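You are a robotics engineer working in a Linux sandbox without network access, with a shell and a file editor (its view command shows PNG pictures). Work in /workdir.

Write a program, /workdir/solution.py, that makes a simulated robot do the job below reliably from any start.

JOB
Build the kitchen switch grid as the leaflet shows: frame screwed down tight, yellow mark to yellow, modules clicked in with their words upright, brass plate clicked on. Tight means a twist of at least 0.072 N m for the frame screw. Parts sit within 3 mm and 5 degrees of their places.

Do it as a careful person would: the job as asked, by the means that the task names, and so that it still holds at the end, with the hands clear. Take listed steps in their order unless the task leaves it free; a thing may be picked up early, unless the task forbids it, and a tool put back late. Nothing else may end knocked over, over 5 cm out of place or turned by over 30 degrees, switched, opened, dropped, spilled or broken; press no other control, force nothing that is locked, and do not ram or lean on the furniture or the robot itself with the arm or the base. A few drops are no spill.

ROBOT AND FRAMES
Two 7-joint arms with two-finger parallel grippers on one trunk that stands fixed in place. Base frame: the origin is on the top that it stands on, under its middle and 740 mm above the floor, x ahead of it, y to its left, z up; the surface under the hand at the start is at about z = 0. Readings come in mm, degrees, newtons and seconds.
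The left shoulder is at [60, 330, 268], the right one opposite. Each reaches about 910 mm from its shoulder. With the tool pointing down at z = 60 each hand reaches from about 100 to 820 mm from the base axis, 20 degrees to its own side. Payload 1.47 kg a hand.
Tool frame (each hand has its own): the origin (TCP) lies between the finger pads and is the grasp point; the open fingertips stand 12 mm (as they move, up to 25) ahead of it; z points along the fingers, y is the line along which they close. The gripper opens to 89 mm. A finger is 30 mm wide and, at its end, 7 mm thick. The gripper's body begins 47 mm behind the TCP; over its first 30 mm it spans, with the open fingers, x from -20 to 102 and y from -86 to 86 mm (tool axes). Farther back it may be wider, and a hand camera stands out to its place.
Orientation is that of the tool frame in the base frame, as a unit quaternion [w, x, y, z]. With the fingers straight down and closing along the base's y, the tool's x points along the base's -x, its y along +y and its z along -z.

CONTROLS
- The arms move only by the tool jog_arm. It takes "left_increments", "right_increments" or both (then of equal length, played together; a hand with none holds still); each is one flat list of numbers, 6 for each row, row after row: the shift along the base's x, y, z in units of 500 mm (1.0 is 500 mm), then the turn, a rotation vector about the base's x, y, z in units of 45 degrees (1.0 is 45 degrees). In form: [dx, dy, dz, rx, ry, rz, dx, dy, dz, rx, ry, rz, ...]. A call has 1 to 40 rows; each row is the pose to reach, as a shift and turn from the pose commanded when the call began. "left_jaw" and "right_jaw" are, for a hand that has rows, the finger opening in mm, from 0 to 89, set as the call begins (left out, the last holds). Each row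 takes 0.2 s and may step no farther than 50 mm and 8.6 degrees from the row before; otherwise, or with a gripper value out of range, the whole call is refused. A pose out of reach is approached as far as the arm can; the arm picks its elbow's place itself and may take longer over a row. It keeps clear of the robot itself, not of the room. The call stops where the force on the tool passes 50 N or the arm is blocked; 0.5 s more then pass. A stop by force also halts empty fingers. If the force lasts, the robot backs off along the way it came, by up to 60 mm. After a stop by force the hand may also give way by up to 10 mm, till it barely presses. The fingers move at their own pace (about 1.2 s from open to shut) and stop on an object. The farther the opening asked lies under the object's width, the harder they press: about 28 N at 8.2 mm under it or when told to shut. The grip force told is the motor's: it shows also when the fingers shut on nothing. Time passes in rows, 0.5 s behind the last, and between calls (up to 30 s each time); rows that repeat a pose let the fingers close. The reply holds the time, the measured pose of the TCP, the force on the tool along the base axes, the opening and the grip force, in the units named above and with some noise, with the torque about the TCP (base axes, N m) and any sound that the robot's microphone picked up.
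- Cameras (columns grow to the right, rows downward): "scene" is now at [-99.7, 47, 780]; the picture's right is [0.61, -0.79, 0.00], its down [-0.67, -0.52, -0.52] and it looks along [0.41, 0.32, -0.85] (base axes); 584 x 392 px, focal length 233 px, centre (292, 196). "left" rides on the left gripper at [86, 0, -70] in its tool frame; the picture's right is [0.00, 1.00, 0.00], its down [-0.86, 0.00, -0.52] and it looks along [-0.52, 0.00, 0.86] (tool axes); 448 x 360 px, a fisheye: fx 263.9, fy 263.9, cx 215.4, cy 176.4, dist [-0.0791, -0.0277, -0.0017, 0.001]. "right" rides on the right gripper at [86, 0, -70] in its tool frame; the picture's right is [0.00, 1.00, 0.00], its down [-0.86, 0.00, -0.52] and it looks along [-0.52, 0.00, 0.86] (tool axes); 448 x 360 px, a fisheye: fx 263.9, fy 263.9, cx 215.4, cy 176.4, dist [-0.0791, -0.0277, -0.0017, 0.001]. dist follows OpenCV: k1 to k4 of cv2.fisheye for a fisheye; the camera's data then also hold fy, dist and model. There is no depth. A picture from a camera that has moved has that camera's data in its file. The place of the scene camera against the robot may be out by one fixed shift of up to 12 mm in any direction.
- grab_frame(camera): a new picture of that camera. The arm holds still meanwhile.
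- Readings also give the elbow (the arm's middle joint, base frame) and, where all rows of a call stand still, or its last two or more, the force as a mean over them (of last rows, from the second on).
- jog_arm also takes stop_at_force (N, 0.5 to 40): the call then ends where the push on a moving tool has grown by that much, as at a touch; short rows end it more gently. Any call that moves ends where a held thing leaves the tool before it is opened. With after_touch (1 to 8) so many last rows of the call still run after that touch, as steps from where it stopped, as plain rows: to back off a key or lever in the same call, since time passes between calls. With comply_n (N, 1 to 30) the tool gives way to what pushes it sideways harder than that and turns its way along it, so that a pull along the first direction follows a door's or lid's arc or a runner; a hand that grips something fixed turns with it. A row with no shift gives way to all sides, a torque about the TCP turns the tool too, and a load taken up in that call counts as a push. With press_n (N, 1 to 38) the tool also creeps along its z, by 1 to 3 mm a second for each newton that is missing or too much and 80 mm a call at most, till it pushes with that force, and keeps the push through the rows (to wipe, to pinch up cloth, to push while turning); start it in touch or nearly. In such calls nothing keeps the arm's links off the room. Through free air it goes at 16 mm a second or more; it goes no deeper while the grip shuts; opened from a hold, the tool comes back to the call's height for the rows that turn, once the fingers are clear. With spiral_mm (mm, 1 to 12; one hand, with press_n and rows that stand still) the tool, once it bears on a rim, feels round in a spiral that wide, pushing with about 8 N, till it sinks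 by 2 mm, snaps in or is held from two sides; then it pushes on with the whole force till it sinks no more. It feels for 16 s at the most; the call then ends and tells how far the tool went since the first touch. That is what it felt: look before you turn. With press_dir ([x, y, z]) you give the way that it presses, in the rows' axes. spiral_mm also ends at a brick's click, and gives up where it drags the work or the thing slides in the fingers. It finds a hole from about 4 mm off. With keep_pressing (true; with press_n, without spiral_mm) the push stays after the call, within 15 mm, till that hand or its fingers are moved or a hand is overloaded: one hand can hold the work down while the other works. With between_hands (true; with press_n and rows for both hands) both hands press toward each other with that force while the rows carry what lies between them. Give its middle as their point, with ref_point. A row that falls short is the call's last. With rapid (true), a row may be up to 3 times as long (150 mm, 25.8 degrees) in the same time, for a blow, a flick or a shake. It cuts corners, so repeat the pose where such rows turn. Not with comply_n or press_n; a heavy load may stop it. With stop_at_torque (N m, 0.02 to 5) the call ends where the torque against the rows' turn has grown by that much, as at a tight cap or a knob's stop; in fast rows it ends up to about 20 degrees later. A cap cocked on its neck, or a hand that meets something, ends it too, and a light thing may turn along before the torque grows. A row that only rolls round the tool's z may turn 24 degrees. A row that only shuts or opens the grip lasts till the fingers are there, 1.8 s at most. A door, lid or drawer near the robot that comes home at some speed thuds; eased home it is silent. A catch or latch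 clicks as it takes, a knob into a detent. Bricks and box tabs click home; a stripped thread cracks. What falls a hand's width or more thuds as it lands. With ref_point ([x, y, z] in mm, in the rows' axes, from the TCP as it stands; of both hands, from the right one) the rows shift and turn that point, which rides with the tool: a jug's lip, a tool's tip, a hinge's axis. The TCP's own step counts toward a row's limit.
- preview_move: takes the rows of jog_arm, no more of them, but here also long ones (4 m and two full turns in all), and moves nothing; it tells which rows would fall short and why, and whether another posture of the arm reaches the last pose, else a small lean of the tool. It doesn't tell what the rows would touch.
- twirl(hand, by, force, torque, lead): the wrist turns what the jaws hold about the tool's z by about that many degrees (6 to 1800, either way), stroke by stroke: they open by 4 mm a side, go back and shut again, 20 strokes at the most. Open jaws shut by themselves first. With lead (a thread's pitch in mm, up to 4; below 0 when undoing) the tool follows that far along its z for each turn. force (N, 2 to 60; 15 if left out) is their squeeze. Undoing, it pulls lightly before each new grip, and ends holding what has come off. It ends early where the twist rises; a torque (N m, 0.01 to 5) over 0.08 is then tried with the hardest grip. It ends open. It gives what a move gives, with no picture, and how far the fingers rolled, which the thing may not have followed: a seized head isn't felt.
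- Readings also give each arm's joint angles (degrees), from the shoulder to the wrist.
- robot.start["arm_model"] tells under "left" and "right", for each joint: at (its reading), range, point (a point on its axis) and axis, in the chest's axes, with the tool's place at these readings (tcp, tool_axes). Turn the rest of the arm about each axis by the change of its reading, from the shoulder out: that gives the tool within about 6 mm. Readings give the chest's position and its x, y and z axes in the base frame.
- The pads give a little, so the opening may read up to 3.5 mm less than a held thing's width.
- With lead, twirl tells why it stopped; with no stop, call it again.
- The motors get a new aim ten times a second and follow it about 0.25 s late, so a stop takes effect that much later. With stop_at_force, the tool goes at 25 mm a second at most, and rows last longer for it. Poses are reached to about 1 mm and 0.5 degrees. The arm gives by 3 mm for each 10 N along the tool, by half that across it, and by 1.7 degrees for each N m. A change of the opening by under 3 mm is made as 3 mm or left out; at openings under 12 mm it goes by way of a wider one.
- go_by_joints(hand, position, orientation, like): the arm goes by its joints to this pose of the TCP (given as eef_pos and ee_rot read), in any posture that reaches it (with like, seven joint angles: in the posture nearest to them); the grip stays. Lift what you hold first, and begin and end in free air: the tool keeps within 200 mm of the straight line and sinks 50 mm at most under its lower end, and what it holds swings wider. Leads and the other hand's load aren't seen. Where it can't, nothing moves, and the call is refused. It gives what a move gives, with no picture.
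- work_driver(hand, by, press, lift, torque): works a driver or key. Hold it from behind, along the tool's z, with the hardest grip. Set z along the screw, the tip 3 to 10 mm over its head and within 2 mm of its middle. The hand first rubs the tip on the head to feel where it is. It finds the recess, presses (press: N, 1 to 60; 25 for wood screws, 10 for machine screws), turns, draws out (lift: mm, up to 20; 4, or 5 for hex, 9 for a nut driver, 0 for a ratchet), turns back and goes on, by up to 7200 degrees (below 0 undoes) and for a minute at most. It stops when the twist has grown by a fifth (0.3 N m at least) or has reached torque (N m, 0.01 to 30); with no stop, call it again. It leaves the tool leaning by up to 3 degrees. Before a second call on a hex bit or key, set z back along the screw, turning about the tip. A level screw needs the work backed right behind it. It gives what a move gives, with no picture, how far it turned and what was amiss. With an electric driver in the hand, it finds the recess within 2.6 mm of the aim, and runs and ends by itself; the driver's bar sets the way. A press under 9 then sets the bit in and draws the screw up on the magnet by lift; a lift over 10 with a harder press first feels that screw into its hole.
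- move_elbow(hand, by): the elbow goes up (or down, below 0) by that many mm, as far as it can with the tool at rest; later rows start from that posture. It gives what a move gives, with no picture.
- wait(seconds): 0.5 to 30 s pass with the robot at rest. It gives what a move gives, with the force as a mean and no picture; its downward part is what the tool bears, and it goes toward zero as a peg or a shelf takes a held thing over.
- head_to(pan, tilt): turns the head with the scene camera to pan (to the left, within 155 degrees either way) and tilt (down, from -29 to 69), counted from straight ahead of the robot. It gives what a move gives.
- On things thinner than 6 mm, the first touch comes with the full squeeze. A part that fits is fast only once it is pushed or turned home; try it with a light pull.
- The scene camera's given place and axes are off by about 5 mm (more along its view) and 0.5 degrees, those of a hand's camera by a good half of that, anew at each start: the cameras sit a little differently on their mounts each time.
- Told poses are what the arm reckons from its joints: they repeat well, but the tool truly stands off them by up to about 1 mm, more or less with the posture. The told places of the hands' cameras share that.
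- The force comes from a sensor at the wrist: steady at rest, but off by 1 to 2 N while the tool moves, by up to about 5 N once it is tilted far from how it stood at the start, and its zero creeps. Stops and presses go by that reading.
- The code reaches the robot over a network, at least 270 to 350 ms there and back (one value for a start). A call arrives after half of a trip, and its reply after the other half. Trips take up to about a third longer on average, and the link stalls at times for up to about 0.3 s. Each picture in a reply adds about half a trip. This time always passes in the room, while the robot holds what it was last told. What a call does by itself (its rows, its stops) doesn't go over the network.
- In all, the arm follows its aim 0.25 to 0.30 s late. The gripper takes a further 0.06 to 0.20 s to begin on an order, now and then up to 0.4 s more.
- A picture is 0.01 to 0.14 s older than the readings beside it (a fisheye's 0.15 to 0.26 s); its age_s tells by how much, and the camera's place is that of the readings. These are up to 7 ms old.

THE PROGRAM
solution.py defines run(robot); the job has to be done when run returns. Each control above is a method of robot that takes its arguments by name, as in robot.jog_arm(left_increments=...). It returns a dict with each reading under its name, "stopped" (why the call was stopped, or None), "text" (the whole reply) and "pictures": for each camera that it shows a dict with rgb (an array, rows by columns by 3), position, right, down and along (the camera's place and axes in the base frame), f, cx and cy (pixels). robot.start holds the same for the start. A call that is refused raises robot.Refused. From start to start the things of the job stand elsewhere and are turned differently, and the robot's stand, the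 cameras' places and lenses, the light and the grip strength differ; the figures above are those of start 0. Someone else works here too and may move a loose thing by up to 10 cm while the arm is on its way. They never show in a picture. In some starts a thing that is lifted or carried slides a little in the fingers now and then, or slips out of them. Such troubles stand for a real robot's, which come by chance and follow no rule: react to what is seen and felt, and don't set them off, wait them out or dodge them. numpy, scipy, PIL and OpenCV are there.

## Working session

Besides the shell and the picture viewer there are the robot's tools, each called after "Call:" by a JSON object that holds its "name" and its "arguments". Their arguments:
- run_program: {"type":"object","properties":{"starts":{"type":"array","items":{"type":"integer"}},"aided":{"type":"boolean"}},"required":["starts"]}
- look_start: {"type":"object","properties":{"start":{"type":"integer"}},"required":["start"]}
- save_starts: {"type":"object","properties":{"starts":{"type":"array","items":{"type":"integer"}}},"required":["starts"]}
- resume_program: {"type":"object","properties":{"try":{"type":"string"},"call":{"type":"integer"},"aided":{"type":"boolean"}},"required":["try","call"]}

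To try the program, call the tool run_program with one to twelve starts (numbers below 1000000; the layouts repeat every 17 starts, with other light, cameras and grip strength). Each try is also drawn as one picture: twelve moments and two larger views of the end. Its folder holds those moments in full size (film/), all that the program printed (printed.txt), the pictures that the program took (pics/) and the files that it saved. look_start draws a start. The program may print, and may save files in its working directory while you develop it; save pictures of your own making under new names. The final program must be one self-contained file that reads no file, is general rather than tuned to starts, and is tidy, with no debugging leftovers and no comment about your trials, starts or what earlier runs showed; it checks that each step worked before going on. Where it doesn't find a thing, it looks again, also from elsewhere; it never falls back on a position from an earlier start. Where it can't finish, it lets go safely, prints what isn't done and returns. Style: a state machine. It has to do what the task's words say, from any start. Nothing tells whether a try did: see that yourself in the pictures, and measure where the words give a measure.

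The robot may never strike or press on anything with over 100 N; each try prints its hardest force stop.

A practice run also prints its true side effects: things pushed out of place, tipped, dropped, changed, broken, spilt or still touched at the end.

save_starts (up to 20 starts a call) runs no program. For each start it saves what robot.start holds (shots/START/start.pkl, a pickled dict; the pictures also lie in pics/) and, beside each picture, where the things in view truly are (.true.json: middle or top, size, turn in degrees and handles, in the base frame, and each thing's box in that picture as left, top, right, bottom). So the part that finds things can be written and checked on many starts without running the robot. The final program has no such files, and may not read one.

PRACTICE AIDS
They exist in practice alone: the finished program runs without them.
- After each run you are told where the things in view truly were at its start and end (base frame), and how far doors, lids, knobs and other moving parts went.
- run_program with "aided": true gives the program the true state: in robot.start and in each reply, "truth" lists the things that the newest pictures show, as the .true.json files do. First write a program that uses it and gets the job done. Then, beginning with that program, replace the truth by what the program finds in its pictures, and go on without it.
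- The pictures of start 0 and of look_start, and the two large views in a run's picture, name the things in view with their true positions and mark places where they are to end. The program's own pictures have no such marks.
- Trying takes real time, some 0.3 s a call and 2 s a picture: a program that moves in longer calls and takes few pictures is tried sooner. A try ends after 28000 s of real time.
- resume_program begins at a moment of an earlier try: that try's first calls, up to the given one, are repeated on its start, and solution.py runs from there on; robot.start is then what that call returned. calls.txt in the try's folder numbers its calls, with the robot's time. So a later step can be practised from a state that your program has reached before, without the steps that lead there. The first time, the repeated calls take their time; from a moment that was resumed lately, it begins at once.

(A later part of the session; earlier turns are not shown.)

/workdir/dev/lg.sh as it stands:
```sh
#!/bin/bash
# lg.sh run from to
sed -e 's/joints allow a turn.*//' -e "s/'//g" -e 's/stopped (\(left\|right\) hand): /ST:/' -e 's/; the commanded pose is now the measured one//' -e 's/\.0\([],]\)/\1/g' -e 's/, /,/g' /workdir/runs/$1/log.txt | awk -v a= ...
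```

Call:
{"name": "run_program", "arguments": {"starts": [39,42,45,46,49,52], "aided": true}}

```text
start 39: the program ran to its end; ended at 3039 s after 1292 calls; force stops 0; side effects: gs hob on the floor; picture: runs/033_start39/film.png
truly, at the start (base frame, mm): grid frame middle [253.0, 316.0, 28.0], turned -113.0 degrees; frame screw middle [439.0, -92.0, 3.0], turned -55.0 degrees; frame screw middle [349.0, -263.0, 3.0], turned -51.0 degrees; oven switch middle [493.0, -20.0, 13.0], turned -158.0 degrees; hob switch middle [132.0, 109.0, 13.0], turned 146.0 degrees; fridge switch middle [279.0, -246.0, 13.0], turned 176.0 degrees; neon indicator middle [103.0, -35.0, 13.0], turned -170.0 degrees; fuse module middle [170.0, -18.0, 12.0], turned -80.0 degrees; fuse module middle [497.0, -173.0, 12.0], turned -17.0 degrees; brass cover plate middle [460.0, 328.0, 27.0], turned -87.0 degrees; screw block middle [415.0, -165.0, 10.0], turned -90.0 degrees; leaflet middle [648.0, -138.0, 133.0], turned -88.0 degrees; cross screwdriver middle [370.0, -345.0, 15.0], turned -13.0 degrees; batten rest middle [253.0, 316.0, 11.0], turned -113.0 degrees; batten rest middle [460.0, 328.0, 11.0], turned -87.0 degrees
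truly, at the end (base frame, mm): grid frame middle [340.0, 49.0, 56.0], turned -90.0 degrees; frame screw middle [340.0, -6.0, 54.0], turned -81.0 degrees; oven switch middle [342.0, -183.0, 19.0], turned 171.0 degrees; hob switch middle [-211.0, 1000.0, -725.0], turned -29.0 degrees; fridge switch middle [372.0, 18.0, 59.0], turned -90.0 degrees; neon indicator middle [310.0, -149.0, 19.0], turned 177.0 degrees; fuse module middle [310.0, 18.0, 58.0], turned -90.0 degrees; fuse module middle [131.0, -134.0, 18.0], turned -77.0 degrees; brass cover plate middle [269.0, -175.0, 25.0], turned 180.0 degrees; cross screwdriver middle [368.0, -342.0, 11.0], turned -10.0 degrees; batten rest middle [460.0, 326.0, 11.0], turned -87.0 degrees; batten rest middle [249.0, 319.0, 11.0], turned -115.0 degrees; screw block middle [415.0, -165.0, 10.0], turned -90.0 degrees; masking tape middle [690.0, 630.0, 13.0], turned -90.0 degrees
FIT: DROP frame
PICK: the frame is not where it was
FIT: DROP frame
PICK: the fingers close to 0.0 mm on the left screw
PICK: the left screw is not where it was
HAND_OVER: DROP left screw
PICK: the fingers close to 0.0 mm on the left screw
PICK: the right screw is not where it was
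PICK: no hand gets at the right screw
FIT: DROP right screw
FIT: DROP screwdriver
FIT: DROP oven switch
PICK: the hob switch is not where it was
HAND_OVER: DROP hob switch
PICK: the left hand was stopped: stopped in row 4 (left hand): the held thing left the tool; the commanded pose is now the measured one
PICK: the hob switch looks different each time
PICK: the hob switch looks different each time
FIND: the hob switch is nowhere to be seen
PICK: the fingers close to 0.0 mm on the hob switch
PICK: the fingers close to 0.0 mm on the hob switch
GAVE UP hob switch
FIT: DROP fridge switch
SHIFT: DROP neon
HAND_OVER: DROP middle fuse
FIT: DROP right fuse
FIND: the right fuse is nowhere to be seen
PICK: the right fuse is not where it was
FIT: the left hand cannot fit the brass plate from this grip
SHIFT: DROP brass plate
PICK: the fingers land on something at the brass plate
PICK: no hand gets at the brass plate
FIT: the left hand cannot fit the brass plate from this grip
SHIFT: DROP brass plate
FIT: the left hand cannot fit the brass plate from this grip
FIT: the left hand cannot fit the brass plate from this grip
GAVE UP brass plate
Not done: brass plate not fitted
sim 3039.1 calls 1290

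start 42: the program ran to its end; ended at 192 s after 78 calls; force stops 0; side effects: gs frame is still touched; picture: runs/033_start42/film.png
truly, at the start (base frame, mm): grid frame middle [768.0, 67.0, 28.0], turned -159.0 degrees; frame screw middle [305.0, -46.0, 3.0], turned 89.0 degrees; frame screw middle [322.0, 63.0, 3.0], turned -89.0 degrees; oven switch middle [282.0, 177.0, 13.0], turned 171.0 degrees; hob switch middle [389.0, -184.0, 13.0], turned -93.0 degrees; fridge switch middle [406.0, 136.0, 13.0], turned 97.0 degrees; neon indicator middle [231.0, -147.0, 13.0], turned -141.0 degrees; fuse module middle [603.0, 87.0, 12.0], turned -15.0 degrees; fuse module middle [506.0, 130.0, 12.0], turned -163.0 degrees; brass cover plate middle [820.0, -203.0, 27.0], turned 179.0 degrees; leaflet middle [458.0, -350.0, 133.0], turned -176.0 degrees; screw block middle [335.0, -115.0, 10.0], turned 180.0 degrees; cross screwdriver middle [127.0, 1.0, 15.0], turned -108.0 degrees
truly, at the end (base frame, mm): grid frame middle [571.0, -33.0, 134.0], turned -178.0 degrees; frame screw middle [305.0, -46.0, 3.0], turned 89.0 degrees; frame screw middle [322.0, 63.0, 3.0], turned -89.0 degrees; oven switch middle [282.0, 177.0, 13.0], turned 171.0 degrees; hob switch middle [389.0, -184.0, 13.0], turned -93.0 degrees; fridge switch middle [406.0, 136.0, 13.0], turned 97.0 degrees; neon indicator middle [231.0, -147.0, 13.0], turned -141.0 degrees; fuse module middle [603.0, 87.0, 12.0], turned -15.0 degrees; fuse module middle [506.0, 130.0, 12.0], turned -163.0 degrees; brass cover plate middle [820.0, -203.0, 27.0], turned 179.0 degrees; batten rest middle [768.0, 67.0, 11.0], turned -159.0 degrees; screw block middle [335.0, -115.0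, 10.0], turned 180.0 degrees; batten rest middle [820.0, -203.0, 11.0], turned 179.0 degrees; leaflet middle [458.0, -350.0, 133.0], turned -176.0 degrees
FIT: DROP frame
SHIFT: out of reach of the right arm
SHIFT: out of reach of the right arm
SHIFT: out of reach of the right arm
SHIFT: out of reach of the right arm
SHIFT: out of reach of the right arm
SHIFT: out of reach of the right arm
SHIFT: out of reach of the right arm
GAVE UP frame
GIVE_UP: out of reach of the right arm
Not done: frame not fitted, left screw not fitted, right screw not fitted, oven switch not fitted, hob switch not fitted, fridge switch not fitted, neon not fitted, middle fuse not fitted, right fuse not fitted, brass plate not fitted, left screw not tight, right screw not tight
sim 191.7 calls 78

start 45: the program ran to its end; ended at 4478 s after 2228 calls; force stops 0; side effects: none; picture: runs/033_start45/film.png
truly, at the start (base frame, mm): grid frame middle [296.0, 322.0, 28.0], turned -121.0 degrees; frame screw middle [312.0, -180.0, 3.0], turned -112.0 degrees; oven switch middle [495.0, -152.0, 13.0], turned -174.0 degrees; hob switch middle [146.0, -69.0, 13.0], turned 67.0 degrees; fridge switch middle [116.0, -199.0, 13.0], turned -166.0 degrees; neon indicator middle [258.0, -111.0, 13.0], turned -10.0 degrees; fuse module middle [475.0, -58.0, 12.0], turned 116.0 degrees; fuse module middle [241.0, -228.0, 12.0], turned -131.0 degrees; brass cover plate middle [555.0, 276.0, 27.0], turned -100.0 degrees; screw block middle [415.0, -165.0, 10.0], turned -90.0 degrees; cross screwdriver middle [372.0, -377.0, 15.0], turned -23.0 degrees; batten rest middle [296.0, 322.0, 11.0], turned -121.0 degrees; leaflet middle [660.0, -59.0, 133.0], turned -91.0 degrees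; batten rest middle [555.0, 276.0, 11.0], turned -100.0 degrees
truly, at the end (base frame, mm): grid frame middle [159.0, 106.0, 13.0], turned -179.0 degrees; frame screw middle [342.0, 7.0, 24.0], turned 63.0 degrees; frame screw middle [335.0, -41.0, 21.0], turned 58.0 degrees; oven switch middle [190.0, 75.0, 20.0], turned -180.0 degrees; hob switch middle [215.0, -24.0, 13.0], turned 70.0 degrees; fridge switch middle [311.0, 9.0, 41.0], turned 0.0 degrees; neon indicator middle [307.0, 82.0, 40.0], turned -86.0 degrees; fuse module middle [475.0, -58.0, 12.0], turned 116.0 degrees; fuse module middle [293.0, -150.0, 18.0], turned 0.0 degrees; brass cover plate middle [555.0, 276.0, 27.0], turned -100.0 degrees; cross screwdriver middle [288.0, -367.0, 8.0], turned -133.0 degrees; batten rest middle [299.0, 326.0, 11.0], turned -119.0 degrees; batten rest middle [555.0, 276.0, 11.0], turned -100.0 degrees; screw block middle [415.0, -165.0, 10.0], turned -90.0 degrees; masking tape middle [690.0, 630.0, 13.0], turned -90.0 degrees
the fingers close to 0.0 mm on the left screw
FIND: the left screw is nowhere to be seen
FIND: the left screw is nowhere to be seen
FIND: the left screw is nowhere to be seen
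GAVE UP left screw
FIT: DROP right screw
PICK: the right screw is not where it was
PICK: the right screw is not where it was
PICK: the right screw is not where it was
PICK: the right screw is not where it was
PICK: the right screw is not where it was
PICK: the right screw is not where it was
PICK: the right screw is not where it was
GAVE UP right screw
HAND_OVER: DROP screwdriver
PICK: the right hand was stopped: stopped in row 5 (right hand): the held thing left the tool; the commanded pose is now the measured one
PICK: the right hand was stopped: stopped in row 6 (right hand): the held thing left the tool; the commanded pose is now the measured one
GAVE UP screwdriver
HAND_OVER: DROP oven switch
PICK: the left hand was stopped: stopped in row 6 (left hand): the held thing left the tool; the commanded pose is now the measured one
HAND_OVER: DROP hob switch
PICK: the hob switch is not where it was
PICK: the hob switch is not where it was
PICK: the hob switch is not where it was
PICK: the hob switch is not where it was
PICK: the fingers land on something at the hob switch
PICK: the fingers land on something at the hob switch
GAVE UP hob switch
FIT: DROP fridge switch
FIND: the fridge switch is nowhere to be seen
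FIND: the fridge switch is nowhere to be seen
FIND: the fridge switch is nowhere to be seen
FIND: the fridge switch is nowhere to be seen
FIND: the fridge switch is nowhere to be seen
FIND: the fridge switch is nowhere to be seen
FIND: the fridge switch is nowhere to be seen
GAVE UP fridge switch
HAND_OVER: DROP neon
FIT: the neon does not click in
FIT: the left hand was stopped: stopped in row 4 (left hand): the held thing left the tool; the commanded pose is now the measured one
PICK: the neon is not where it was
PICK: no hand gets at the neon
FIND: the neon is nowhere to be seen
FIND: the neon is nowhere to be seen
PICK: the neon is not where it was
GAVE UP neon
FIT: DROP middle fuse
FIT: the middle fuse does not click in
FIT: the middle fuse does not click in
FIT: the middle fuse does not click in
PICK: the middle fuse is not where it was
FIT: the middle fuse does not click in
FIT: the middle fuse does not click in
FIT: the middle fuse does not click in
GAVE UP middle fuse
Not done: middle fuse not fitted, right fuse not fitted, brass plate not fitted
sim 4478.1 calls 2226

start 46: the program ran to its end; ended at 3432 s after 1517 calls; force stops 0; side effects: none; picture: runs/033_start46/film.png
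truly, at the start (base frame, mm): grid frame middle [252.0, 213.0, 28.0], turned -110.0 degrees; oven switch middle [397.0, -199.0, 13.0], turned -54.0 degrees; hob switch middle [215.0, -17.0, 13.0], turned 54.0 degrees; fridge switch middle [141.0, -67.0, 13.0], turned 71.0 degrees; neon indicator middle [231.0, -211.0, 13.0], turned 65.0 degrees; fuse module middle [196.0, -435.0, 12.0], turned -12.0 degrees; fuse module middle [486.0, 3.0, 12.0], turned -4.0 degrees; brass cover plate middle [491.0, 187.0, 27.0], turned -75.0 degrees; screw block middle [415.0, -265.0, 10.0], turned -90.0 degrees; leaflet middle [642.0, -143.0, 133.0], turned -91.0 degrees; batten rest middle [491.0, 187.0, 11.0], turned -75.0 degrees; batten rest middle [252.0, 213.0, 11.0], turned -110.0 degrees; cross screwdriver middle [364.0, -433.0, 15.0], turned -16.0 degrees
truly, at the end (base frame, mm): grid frame middle [339.0, -50.0, 56.0], turned -90.0 degrees; frame screw middle [340.0, -106.0, 54.0], turned 91.0 degrees; oven switch middle [371.0, -50.0, 59.0], turned -90.0 degrees; hob switch middle [49.0, 63.0, 13.0], turned -169.0 degrees; fridge switch middle [329.0, 168.0, 13.0], turned -107.0 degrees; neon indicator middle [346.0, 119.0, 20.0], turned -49.0 degrees; fuse module middle [309.0, -81.0, 58.0], turned -91.0 degrees; fuse module middle [309.0, -50.0, 58.0], turned -90.0 degrees; brass cover plate middle [339.0, -50.0, 67.0], turned -90.0 degrees; screw block middle [415.0, -266.0, 10.0], turned -90.0 degrees; batten rest middle [251.0, 217.0, 11.0], turned -110.0 degrees; masking tape middle [690.0, 530.0, 13.0], turned -90.0 degrees; batten rest middle [491.0, 187.0, 11.0], turned -75.0 degrees
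FIT: DROP frame
SHIFT: DROP frame
FIT: DROP left screw
PICK: no hand gets at the left screw
PICK: no hand gets at the left screw
PICK: no hand gets at the left screw
PICK: no hand gets at the left screw
PICK: no hand gets at the left screw
PICK: no hand gets at the left screw
PICK: no hand gets at the left screw
GAVE UP left screw
HAND_OVER: DROP right screw
PICK: the right screw is not where it was
PICK: the fingers close to 0.0 mm on the right screw
PICK: the fingers close to 0.0 mm on the right screw
FIT: the right screw has slipped out of the fingers
PICK: the right screw is not where it was
FIT: DROP screwdriver
PICK: no hand gets at the screwdriver
PICK: no hand gets at the screwdriver
PICK: no hand gets at the screwdriver
PICK: no hand gets at the screwdriver
PICK: no hand gets at the screwdriver
PICK: no hand gets at the screwdriver
PICK: no hand gets at the screwdriver
GAVE UP screwdriver
PICK: the fingers land on something at the oven switch
PICK: the fingers land on something at the oven switch
SHIFT: DROP oven switch
PICK: the left hand was stopped: stopped in row 5 (left hand): the held thing left the tool; the commanded pose is now the measured one
SHIFT: DROP hob switch
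FIT: DROP fridge switch
PICK: the fingers land on something at the fridge switch
PICK: the fingers land on something at the fridge switch
PICK: the fingers land on something at the fridge switch
PICK: the fingers land on something at the fridge switch
PICK: the fingers land on something at the fridge switch
PICK: the fridge switch is not where it was
PICK: the fridge switch is not where it was
GAVE UP fridge switch
HAND_OVER: DROP neon
PICK: the fingers land on something at the neon
PICK: the fingers land on something at the neon
PICK: the fingers land on something at the neon
PICK: the fingers land on something at the neon
PICK: the fingers land on something at the neon
PICK: the fingers land on something at the neon
PICK: the fingers land on something at the neon
GAVE UP neon
FIT: DROP middle fuse
FIT: DROP right fuse
FIT: DROP brass plate
FIT: DROP brass plate
SECURE: the plate does not click on
SECURE: the plate does not click on
SECURE: the plate does not click on
SECURE: the plate does not click on
Not done: right screw not tight
sim 3431.9 calls 1450

start 49: the program ran to its end; ended at 1683 s after 693 calls; force stops 7, the hardest at 72 N; side effects: none; picture: runs/033_start49/film.png
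truly, at the start (base frame, mm): grid frame middle [221.0, 478.0, 28.0], turned -70.0 degrees; frame screw middle [331.0, -29.0, 3.0], turned -77.0 degrees; frame screw middle [255.0, -124.0, 4.0], turned 164.0 degrees; oven switch middle [499.0, 118.0, 13.0], turned 82.0 degrees; hob switch middle [180.0, 92.0, 13.0], turned -23.0 degrees; fridge switch middle [121.0, -2.0, 13.0], turned 112.0 degrees; neon indicator middle [483.0, -71.0, 13.0], turned 51.0 degrees; fuse module middle [262.0, 57.0, 12.0], turned 101.0 degrees; fuse module middle [431.0, 109.0, 13.0], turned 81.0 degrees; brass cover plate middle [473.0, 491.0, 27.0], turned -73.0 degrees; batten rest middle [473.0, 491.0, 11.0], turned -73.0 degrees; batten rest middle [221.0, 478.0, 11.0], turned -70.0 degrees; cross screwdriver middle [347.0, -169.0, 15.0], turned -1.0 degrees; screw block middle [415.0, 35.0, 10.0], turned -90.0 degrees; leaflet middle [643.0, 136.0, 133.0], turned -91.0 degrees
truly, at the end (base frame, mm): grid frame middle [341.0, 250.0, 56.0], turned -90.0 degrees; oven switch middle [372.0, 281.0, 59.0], turned -90.0 degrees; hob switch middle [372.0, 250.0, 60.0], turned -90.0 degrees; fridge switch middle [372.0, 219.0, 60.0], turned -90.0 degrees; neon indicator middle [363.0, -124.0, 19.0], turned -180.0 degrees; fuse module middle [267.0, 65.0, 12.0], turned 94.0 degrees; fuse module middle [431.0, 109.0, 13.0], turned 81.0 degrees; brass cover plate middle [473.0, 491.0, 27.0], turned -73.0 degrees; batten rest middle [473.0, 491.0, 11.0], turned -73.0 degrees; batten rest middle [221.0, 478.0, 11.0], turned -70.0 degrees; cross screwdriver middle [331.0, 227.0, 77.0], turned -74.0 degrees
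FIT: DROP frame
SHIFT: DROP frame
HAND_OVER: DROP left screw
FIT: DROP right screw
FIT: DROP screwdriver
PICK: no hand gets at the screwdriver
PICK: no hand gets at the screwdriver
PICK: no hand gets at the screwdriver
PICK: no hand gets at the screwdriver
PICK: no hand gets at the screwdriver
PICK: no hand gets at the screwdriver
PICK: no hand gets at the screwdriver
GAVE UP screwdriver
HAND_OVER: DROP oven switch
FIT: the oven switch does not click in
HAND_OVER: DROP hob switch
SHIFT: DROP fridge switch
FIT: DROP neon
FIT: the right hand was stopped: stopped in row 2 (right hand): the force on the tool passed its limit at 67 N (the readings are from after the stop); the commanded pose is now the measured one
FIT: the right hand was stopped: stopped in row 2 (right hand): the force on the tool passed its limit at 53 N (the readings are from after the stop); the commanded pose is now the measured one
FIT: the right hand was stopped: stopped in row 2 (right hand): the force on the tool passed its limit at 68 N (the readings are from after the stop); the commanded pose is now the measured one
FIT: the right hand was stopped: stopped in row 2 (right hand): the force on the tool passed its limit at 72 N (the readings are from after the stop); the commanded pose is now the measured one
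FIT: the right hand was stopped: stopped in row 2 (right hand): the force on the tool passed its limit at 50 N (the readings are from after the stop); the commanded pose is now the measured one
FIT: the right hand was stopped: stopped in row 2 (right hand): the force on the tool passed its limit at 67 N (the readings are from after the stop); the commanded pose is now the measured one
FIT: the right hand was stopped: stopped in row 2 (right hand): the force on the tool passed its limit at 51 N (the readings are from after the stop); the commanded pose is now the measured one
GAVE UP neon
Not done: neon not fitted, middle fuse not fitted, right fuse not fitted, brass plate not fitted, left screw not tight, right screw not tight
sim 1682.3 calls 692

start 52: the program ran to its end; ended at 2467 s after 1184 calls; force stops 0; side effects: none; picture: runs/033_start52/film.png
truly, at the start (base frame, mm): grid frame middle [241.0, 287.0, 28.0], turned -120.0 degrees; oven switch middle [350.0, -153.0, 13.0], turned 166.0 degrees; hob switch middle [193.0, -143.0, 13.0], turned 61.0 degrees; fridge switch middle [274.0, -203.0, 13.0], turned 59.0 degrees; neon indicator middle [124.0, -232.0, 13.0], turned -4.0 degrees; fuse module middle [146.0, 70.0, 12.0], turned 107.0 degrees; fuse module middle [163.0, 138.0, 12.0], turned -167.0 degrees; brass cover plate middle [505.0, 286.0, 27.0], turned -80.0 degrees; screw block middle [415.0, -165.0, 10.0], turned -90.0 degrees; batten rest middle [241.0, 287.0, 11.0], turned -120.0 degrees; batten rest middle [505.0, 286.0, 11.0], turned -80.0 degrees; leaflet middle [655.0, -104.0, 133.0], turned -91.0 degrees; cross screwdriver middle [266.0, -390.0, 15.0], turned 17.0 degrees
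truly, at the end (base frame, mm): grid frame middle [339.0, 51.0, 56.0], turned -90.0 degrees; frame screw middle [322.0, -41.0, 30.0], turned 89.0 degrees; frame screw middle [370.0, -149.0, 3.0], turned 101.0 degrees; oven switch middle [371.0, 82.0, 60.0], turned -90.0 degrees; hob switch middle [174.0, -75.0, 13.0], turned 179.0 degrees; fridge switch middle [273.0, -215.0, 13.0], turned 64.0 degrees; neon indicator middle [124.0, -232.0, 13.0], turned -4.0 degrees; fuse module middle [146.0, 70.0, 12.0], turned 107.0 degrees; fuse module middle [163.0, 138.0, 12.0], turned -167.0 degrees; brass cover plate middle [506.0, 287.0, 27.0], turned -79.0 degrees; cross screwdriver middle [266.0, -390.0, 8.0], turned 15.0 degrees; batten rest middle [229.0, 299.0, 11.0], turned -126.0 degrees; batten rest middle [505.0, 286.0, 11.0], turned -80.0 degrees; screw block middle [415.0, -165.0, 10.0], turned -90.0 degrees; masking tape middle [690.0, 630.0, 13.0], turned -90.0 degrees
FIT: DROP frame
FIT: DROP frame
HAND_OVER: DROP left screw
PICK: the left screw is not where it was
PICK: the left screw is not where it was
PICK: no hand gets at the left screw
PICK: no hand gets at the left screw
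PICK: the left screw is not where it was
PICK: the left screw is not where it was
PICK: the left screw is not where it was
GAVE UP left screw
FIT: DROP right screw
PICK: the right screw is not where it was
PICK: no hand gets at the right screw
PICK: the right screw is not where it was
PICK: the right screw is not where it was
PICK: the right screw is not where it was
PICK: the right screw is not where it was
PICK: the fingers close to 0.0 mm on the right screw
GAVE UP right screw
HAND_OVER: DROP screwdriver
PICK: the right hand was stopped: stopped in row 6 (right hand): the held thing left the tool; the commanded pose is now the measured one
HAND_OVER: DROP oven switch
FIT: the right arm was stopped on its way: stopped (right hand): the held thing left the tool; the commanded pose is now the measured one
SHIFT: DROP hob switch
PICK: the left hand was stopped: stopped in row 6 (left hand): the held thing left the tool; the commanded pose is now the measured one
GAVE UP hob switch
Not done: hob switch not fitted, fridge switch not fitted, neon not fitted, middle fuse not fitted, right fuse not fitted, brass plate not fitted
sim 2467.0 calls 1182
```

```bash
cd /workdir && cat > dev/ov.sh <<'EOF'
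#!/bin/bash
# overview of states
grep "^==\|^!!\|^##" /workdir/runs/$1/log.txt | grep -v "== recover" | sed -e 's/ cpu.*//' -e 's/== //' -e 's/ call / /' -e 's/!! TROUBLE [A-Za-z]* /!/' -e 's/\.[0-9]\([],]\)/\1/g' | awk -v a=${2:-0} -v b=${3:-99999} '{ if ($1 !~ /^[!#]/) n=$2; if (n>=a && n<=b) printf "%s; ", substr($0,1,48) }'; echo
EOF
chmod +x dev/ov.sh; dev/ov.sh 033_start45 0 200; dev/lg.sh 033_start45 44 125 200
```

```text
find_box 0; survey 1; pick_frame 42; fit_frame 50; ## DROP frame [320, 288, 116]; !DROP frame; find_frame 55; pick_frame 61; fit_frame 69; ## DROP frame [340, 50, 117]; !DROP frame; find_frame 74; pick_frame 78; shift_frame 86; pick_frame 92; fit_frame 102; pick_leftscrew 122; hand_over_leftscrew 132; fit_leftscrew 142; ## DROP left screw [325, 24, 135]; !DROP left screw; find_leftscrew 148; pick_leftscrew 159; !the left screw is not where it was; find_leftscrew 164; pick_leftscrew 170; !the left screw is not where it was; find_leftscrew 179; 
  44 t118 jog_a r {right_jaw: 50,d: [0,0,0,0,0,0]} [269.7,338.5,124.1] F [0,0,-0.3] Tz 0.01 w 49.9  
  45 preview every row is in reach
   grip right fit 40 50 lean 0 [296.6,322.3,34.1] True
  46 snap right
   settle 0.7 rest 0 [0.3,-0.5,0.1] 59
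  47 t121 jog_a r {d: [0.9,-1,-40.4,0.1,0.2,-0.2]} [270.7,337.1,83.8] F [-0.1,0.1,-0.7] Tz 0.01 w 49.9  
  48 t125 jog_a r {stop_at_force: 3,d: [0,-0,-35,0,0,0]} [270.7,337.1,49] F [0,0.1,0] Tz 0.02 w 49.9  
  49 t127 jog_a r {right_jaw: 0,d: [0,0,0,0,0,0]} [270.8,337.3,49.3] F [0.2,0.1,0] Tz 0.02 w 40.2  
  50 t129 jog_a r {d: [-0,0,70,0,0,0]} [270.5,337.2,118.9] F [-0.1,0,-1.2] Tz 0.01 w 40.2  
== fit_frame call 50 cpu 29
## DROP frame [320.3,288.6,116.5]
  52 t132 jog_a r {right_jaw: 52,d: [0,0,0,0,0,0]} [292.3,301.8,132] F [0.1,0.1,0] Tz -0.01 w 51.5  
  53 t135 jog_a r {right_jaw: 0,d: [0,0,0,0,0,0]} [292.3,301.8,131.8] F [0.2,0,-0.1] Tz -0.01 w 0.0  
!! TROUBLE Trouble DROP frame
== recover_frame call 53 cpu 29
  54 t136 wait r {seconds: 0.5} [292.3,301.8,131.8] F [0.2,0,-0.1] Tz -0.02 w 0.0  
  55 t138 jog_a r {right_jaw: 50,d: [0,0,0,0,0,0]} [292.3,301.8,131.8] F [0.2,0.1,-0.1] Tz -0.02 w 49.9  
== find_frame call 55 cpu 29
  59 snap left
   settle 0.67 rest 0 [28.8,21.1,12] 64
  61 snap left
   settle 0.62 rest 0 [-0.5,0.3,-0.9] 64
== pick_frame call 61 cpu 31
  63 t160 jog_a l {left_jaw: 50,d: [0,0,0,0,0,0]} [360.1,273.9,122.7] F [-0.2,-0.3,0.3] Tz 0.0 w 49.9  
  64 preview every row is in reach
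   grip left fit 40 50 lean 5 [328.7,281.1,33.1] True
  65 snap left
   settle 0.63 rest 0 [0.4,0.1,0.1] 63
  66 t163 jog_a l {d: [-1.3,-2.7,-39.2,0.2,-0.3,0.1]} [358.7,271.4,83.4] F [-0.3,-0.5,0.4] Tz 0.0 w 49.9  
  67 t167 jog_a l {stop_at_force: 3,d: [-1.3,-2.7,-34.9,0,0,0]} [357.3,268.6,48.6] F [-0.1,-0.4,0.5] Tz 0.01 w 49.9  
  68 t170 jog_a l {left_jaw: 0,d: [0,0,0,0,0,0]} [357.2,268.7,48.6] F [0.1,-0.5,0.5] Tz -0.01 w 40.2  
  69 t172 jog_a l {d: [1.7,3.5,69.8,0,0,0]} [359.3,272.5,118.6] F [-0.1,-0.4,-0.7] Tz 0.01 w 40.2  
== fit_frame call 69 cpu 33
## DROP frame [340.3,50.1,117.4]
  71 t180 jog_a l {left_jaw: 52,d: [0,0,0,0,0,0]} [371.3,53.2,132.7] F [0.1,-0.2,0.5] Tz 0.0 w 51.5  
  72 t182 jog_a l {left_jaw: 0,d: [0,0,0,0,0,0]} [371.3,53.2,132.6] F [0,-0.2,0.5] Tz 0.0 w 0.0  
!! TROUBLE Trouble DROP frame
== recover_frame call 72 cpu 33
  73 t184 wait r {seconds: 0.5} [363.4,-505.2,295.2] F [0.2,-0.1,-0.3] Tz 0.02 w 49.9  
  74 t186 jog_a l {left_jaw: 50,d: [0,0,0,0,0,0]} [371.3,53.2,132.5] F [0.1,-0.3,0.4] Tz 0.0 w 49.9  
== find_frame call 74 cpu 33
  76 snap left
   settle 0.62 rest 1 [18.7,-2.5,-1.7] 95
  78 snap left
   settle 0.6 rest 1 [-0.2,-0,0.4] 95
== pick_frame call 78 cpu 38
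  80 t199 jog_a l {left_jaw: 50,d: [0,0,0,0,0,0]} [309.9,49.1,161.1] F [0.1,-0.5,0.5] Tz 0.0 w 49.9  
  81 preview every row is in reach
   grip left fit 40 50 lean 0 [341.8,51.8,70.8] False
  82 snap left
   settle 0.61 rest 1 [-0.3,0.2,-0.3] 95
  83 t202 jog_a l {d: [0.9,0.5,-40.2,-0,0.4,-0.1]} [311,49.6,120.9] F [0.4,-0.5,0.4] Tz 0.01 w 49.9  
  84 t207 jog_a l {stop_at_force: 3,d: [-0.1,-0.1,-35,0,0,0]} [310.4,49.1,85.9] F [0.2,-0.7,0.5] Tz 0.0 w 49.9  
  85 t209 jog_a l {left_jaw: 0,d: [0,0,0,0,0,0]} [310.5,49.1,86.1] F [-0.2,-0.2,1.4] Tz -0.03 w 40.2  
  86 t211 jog_a l {d: [0.2,0.1,70,0,0,0]} [311.5,49.4,156.1] F [0.2,-0.6,-0.6] Tz 0.0 w 40.2  
== shift_frame call 86 cpu 40
  88 t217 jog_a l {d: [0.5,0.2,-55.4,0,0.1,-0.2]} [146,78.8,41.7] F [0.3,-0.6,-0.6] Tz 0.01 w 40.2  
  89 t220 jog_a l {stop_at_force: 2.5,d: [0,0,-21,0,0,0]} [146.5,78.5,28.6] F [0.1,-0.7,0.5] Tz 0.02 w 40.2 stopped in row 11 (left hand): the force on the tool changed by as much as was asked; the co
  90 t222 jog_a l {left_jaw: 50,d: [0,0,0,0,0,0]} [146.5,78.1,28.5] F [0.2,-0.6,0.4] Tz 0.0 w 49.5  
  91 t223 jog_a l {d: [0.2,-0.3,74.9,0.1,-0.1,-0]} [146.1,78.4,103.5] F [0.2,-0.6,0.4] Tz 0.0 w 49.5  
  92 snap left
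   settle 0.68 rest 1 [-0.5,0.3,0.2] 45
== pick_frame call 92 cpu 40
  96 t236 jog_a r {right_jaw: 50,d: [0,0,0,0,0,0]} [101.6,122.3,102.5] F [0.1,0.3,-0.2] Tz 0.01 w 49.9  
  97 preview every row is in reach
   grip right fit 40 50 lean 0 [123.7,100.5,12.2] True
  98 snap right
   settle 0.72 rest 1 [0.4,-0.1,0.1] 45
  99 t239 jog_a r {d: [0.7,0.2,-39.8,0.1,-0,0]} [102.6,122.8,62.8] F [0.1,-0.4,0.1] Tz 0.0 w 49.9  
  100 t243 jog_a r {stop_at_force: 3,d: [-0,0,-35,0,0,0]} [102,122.4,27.3] F [0.1,0.1,0.1] Tz -0.01 w 49.9  
  101 t245 jog_a r {right_jaw: 0,d: [0,0,0,0,0,0]} [102,122.3,27.6] F [0.4,0.1,0.1] Tz 0.0 w 40.2  
  102 t247 jog_a r {d: [0,-0,70,0,0,0]} [102.4,122.6,97.6] F [-0.1,0.3,-1] Tz 0.0 w 40.2  
== fit_frame call 102 cpu 40
  106 t259 jog_a r {d: [0.1,-0.1,-28.9,0.1,-0.1,0]} [371.2,50,102.8] F [0.4,-0.1,-1] Tz 0.01 w 40.2  
  107 snap right
  108 t262 jog_a l {left_jaw: 89,d: [0,0,0,0,0,0]} [364,504.7,294.8] F [0.1,-0.5,0.3] Tz 0.0 w 88.9  
  110 snap left
   held vs nominal [1.6,-0,0.2,-0.2,-4.5,0] change [-0.1,-0.3,-2.6,4.5,0.2,-0] offs [[0.2,-0.2,-0,0.01],[-0.6,0.1,0.2,-0.03]] like [0.68,0.62]
  111 preview every row is in reach
  112 t268 jog_a r {d: [1.8,-0.1,-5.9,-0.2,4.5,0]} [373.2,50.4,97.7] F [0.2,0,-1.1] Tz 0.01 w 40.2  
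  113 snap right
  114 t270 jog_a l {left_jaw: 89,d: [0,0,0,0,0,0]} [285.8,166.2,229] F [0.1,-0.8,0.4] Tz 0.01 w 88.9  
  116 snap left
   held vs nominal [1.6,-0.1,0.2,-0.2,-4.5,0.1] change [0.1,0,0,0,0,-0] offs [[0.2,-0,0.1,0.03],[-0.5,-0,0,-0.04]] like [0.68,0.61]
  117 preview every row is in reach
  118 t273 jog_a r {d: [0,0.3,0.1,-0,0,0.1]} [373.2,50.3,97.7] F [0.2,0.1,-1.2] Tz 0.0 w 40.2  
  119 t277 jog_a r {stop_at_force: 3,d: [0,0,-24,0,-0,0]} [372.7,50.3,78.3] F [-0.1,-0.4,2.1] Tz 0.01 w 40.2 stopped in row 15 (right hand): the force on the tool changed by as much as was asked; the 
  120 t279 jog_a r {right_jaw: 50,d: [0,0,0,0,0,0]} [372.7,50.3,78.2] F [0.3,0,0.1] Tz 0.0 w 49.5  
  121 t281 jog_a r {d: [8.4,0,109.6,0,0,0.1]} [381.2,50,188.4] F [0,0.1,-0.1] Tz 0.0 w 49.5  
  122 snap right
== pick_leftscrew call 122 cpu 41
  125 t295 jog_a l {left_jaw: 16,d: [0,0,0,0,0,0]} [486.4,0.9,99] F [0.1,-0.3,0.3] Tz 0.01 w 15.6  
```

```bash
cd /workdir && for r in runs/03[012]_*; do awk -v r=$r '/^==/{st=$2} /left the tool/ && $1 ~ /^[0-9]+$/ {print r, st, $1,$2,$3, $0} ' $r/log.txt | sed -e "s/{.*}//" -e 's/ F .*//' | awk '{print $1,$2,$3,$4,$5,$10,$11,$12}'; done; echo; for r in runs/03[012]_*; do grep -B1 "slipped out" $r/log.txt | grep -v "^--\|^!!" | cut -c1-130 | sed "s|^|$r |"; done; ls runs | grep -c "^03[012]"
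```

```text
runs/031_start18 hand_over_rightscrew 123 t431 go_by [423.6, -125.5, 122.2]
runs/031_start19 pick_neon 357 t1040 jog_a [222.7, -315.6, 95.8]
runs/031_start20 hand_over_leftscrew 78 t190 go_by [192.9, -23.8, 250.4]
runs/031_start20 pick_screwdriver 185 t656 jog_a [207.7, -463.8, 94.3]
runs/031_start27 fit_rightscrew 146 t471 jog_a [341.7, -202.4, 93.5]
runs/031_start27 put_back_screwdriver 212 t768 go_by [335.2, 19.7, 235.1]
runs/031_start29 fit_frame 62 t152 jog_a [373.1, -49.5, 97.9]
runs/031_start30 hand_over_leftscrew 86 t210 jog_a [300.9, 74.9, 159.3]
runs/032_start18 fit_fridgeswitch 296 t931 go_by [304.0, -102.7, 166.6]
runs/032_start18 hand_over_middlefuse 405 t1165 go_by [158.5, 124.2, 99.4]
runs/032_start18 fit_brassplate 507 t1367 go_by [392.7, 66.3, 144.2]
runs/032_start30 hand_over_leftscrew 78 t199 go_by [295.0, 105.7, 141.8]
runs/032_start30 fit_leftscrew 121 t309 jog_a [335.7, 2.6, 94.0]
runs/032_start30 pick_screwdriver 183 t664 jog_a [280.5, -478.3, 97.4]
runs/032_start30 hand_over_ovenswitch 261 t862 go_by [469.8, -154.9, 107.3]
runs/032_start36 fit_ovenswitch 245 t801 go_by [198.1, 19.3, 166.4]
runs/032_start37 pick_leftscrew 77 t192 jog_a [468.6, -358.6, 93.4]

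runs/031_start30   88 t213 jog_a r {'right_jaw': 22.0, 'd': [0.0, 0.0, 0.0, 0.0, -0.0, -0.0]} [300.1, 61.6, 173.7] F [0.3, -0.1, 0.2] Tz 0.05 w 22.
runs/032_start18   509 t1372 jog_a l {'d': [-0.1, 0.3, -28.9, 0.2, 0.1, 0.1]} [308.2, 50.4, 116.8] F [-0.2, -0.1, 0.3] Tz -0.01 w 0.0  
26
```

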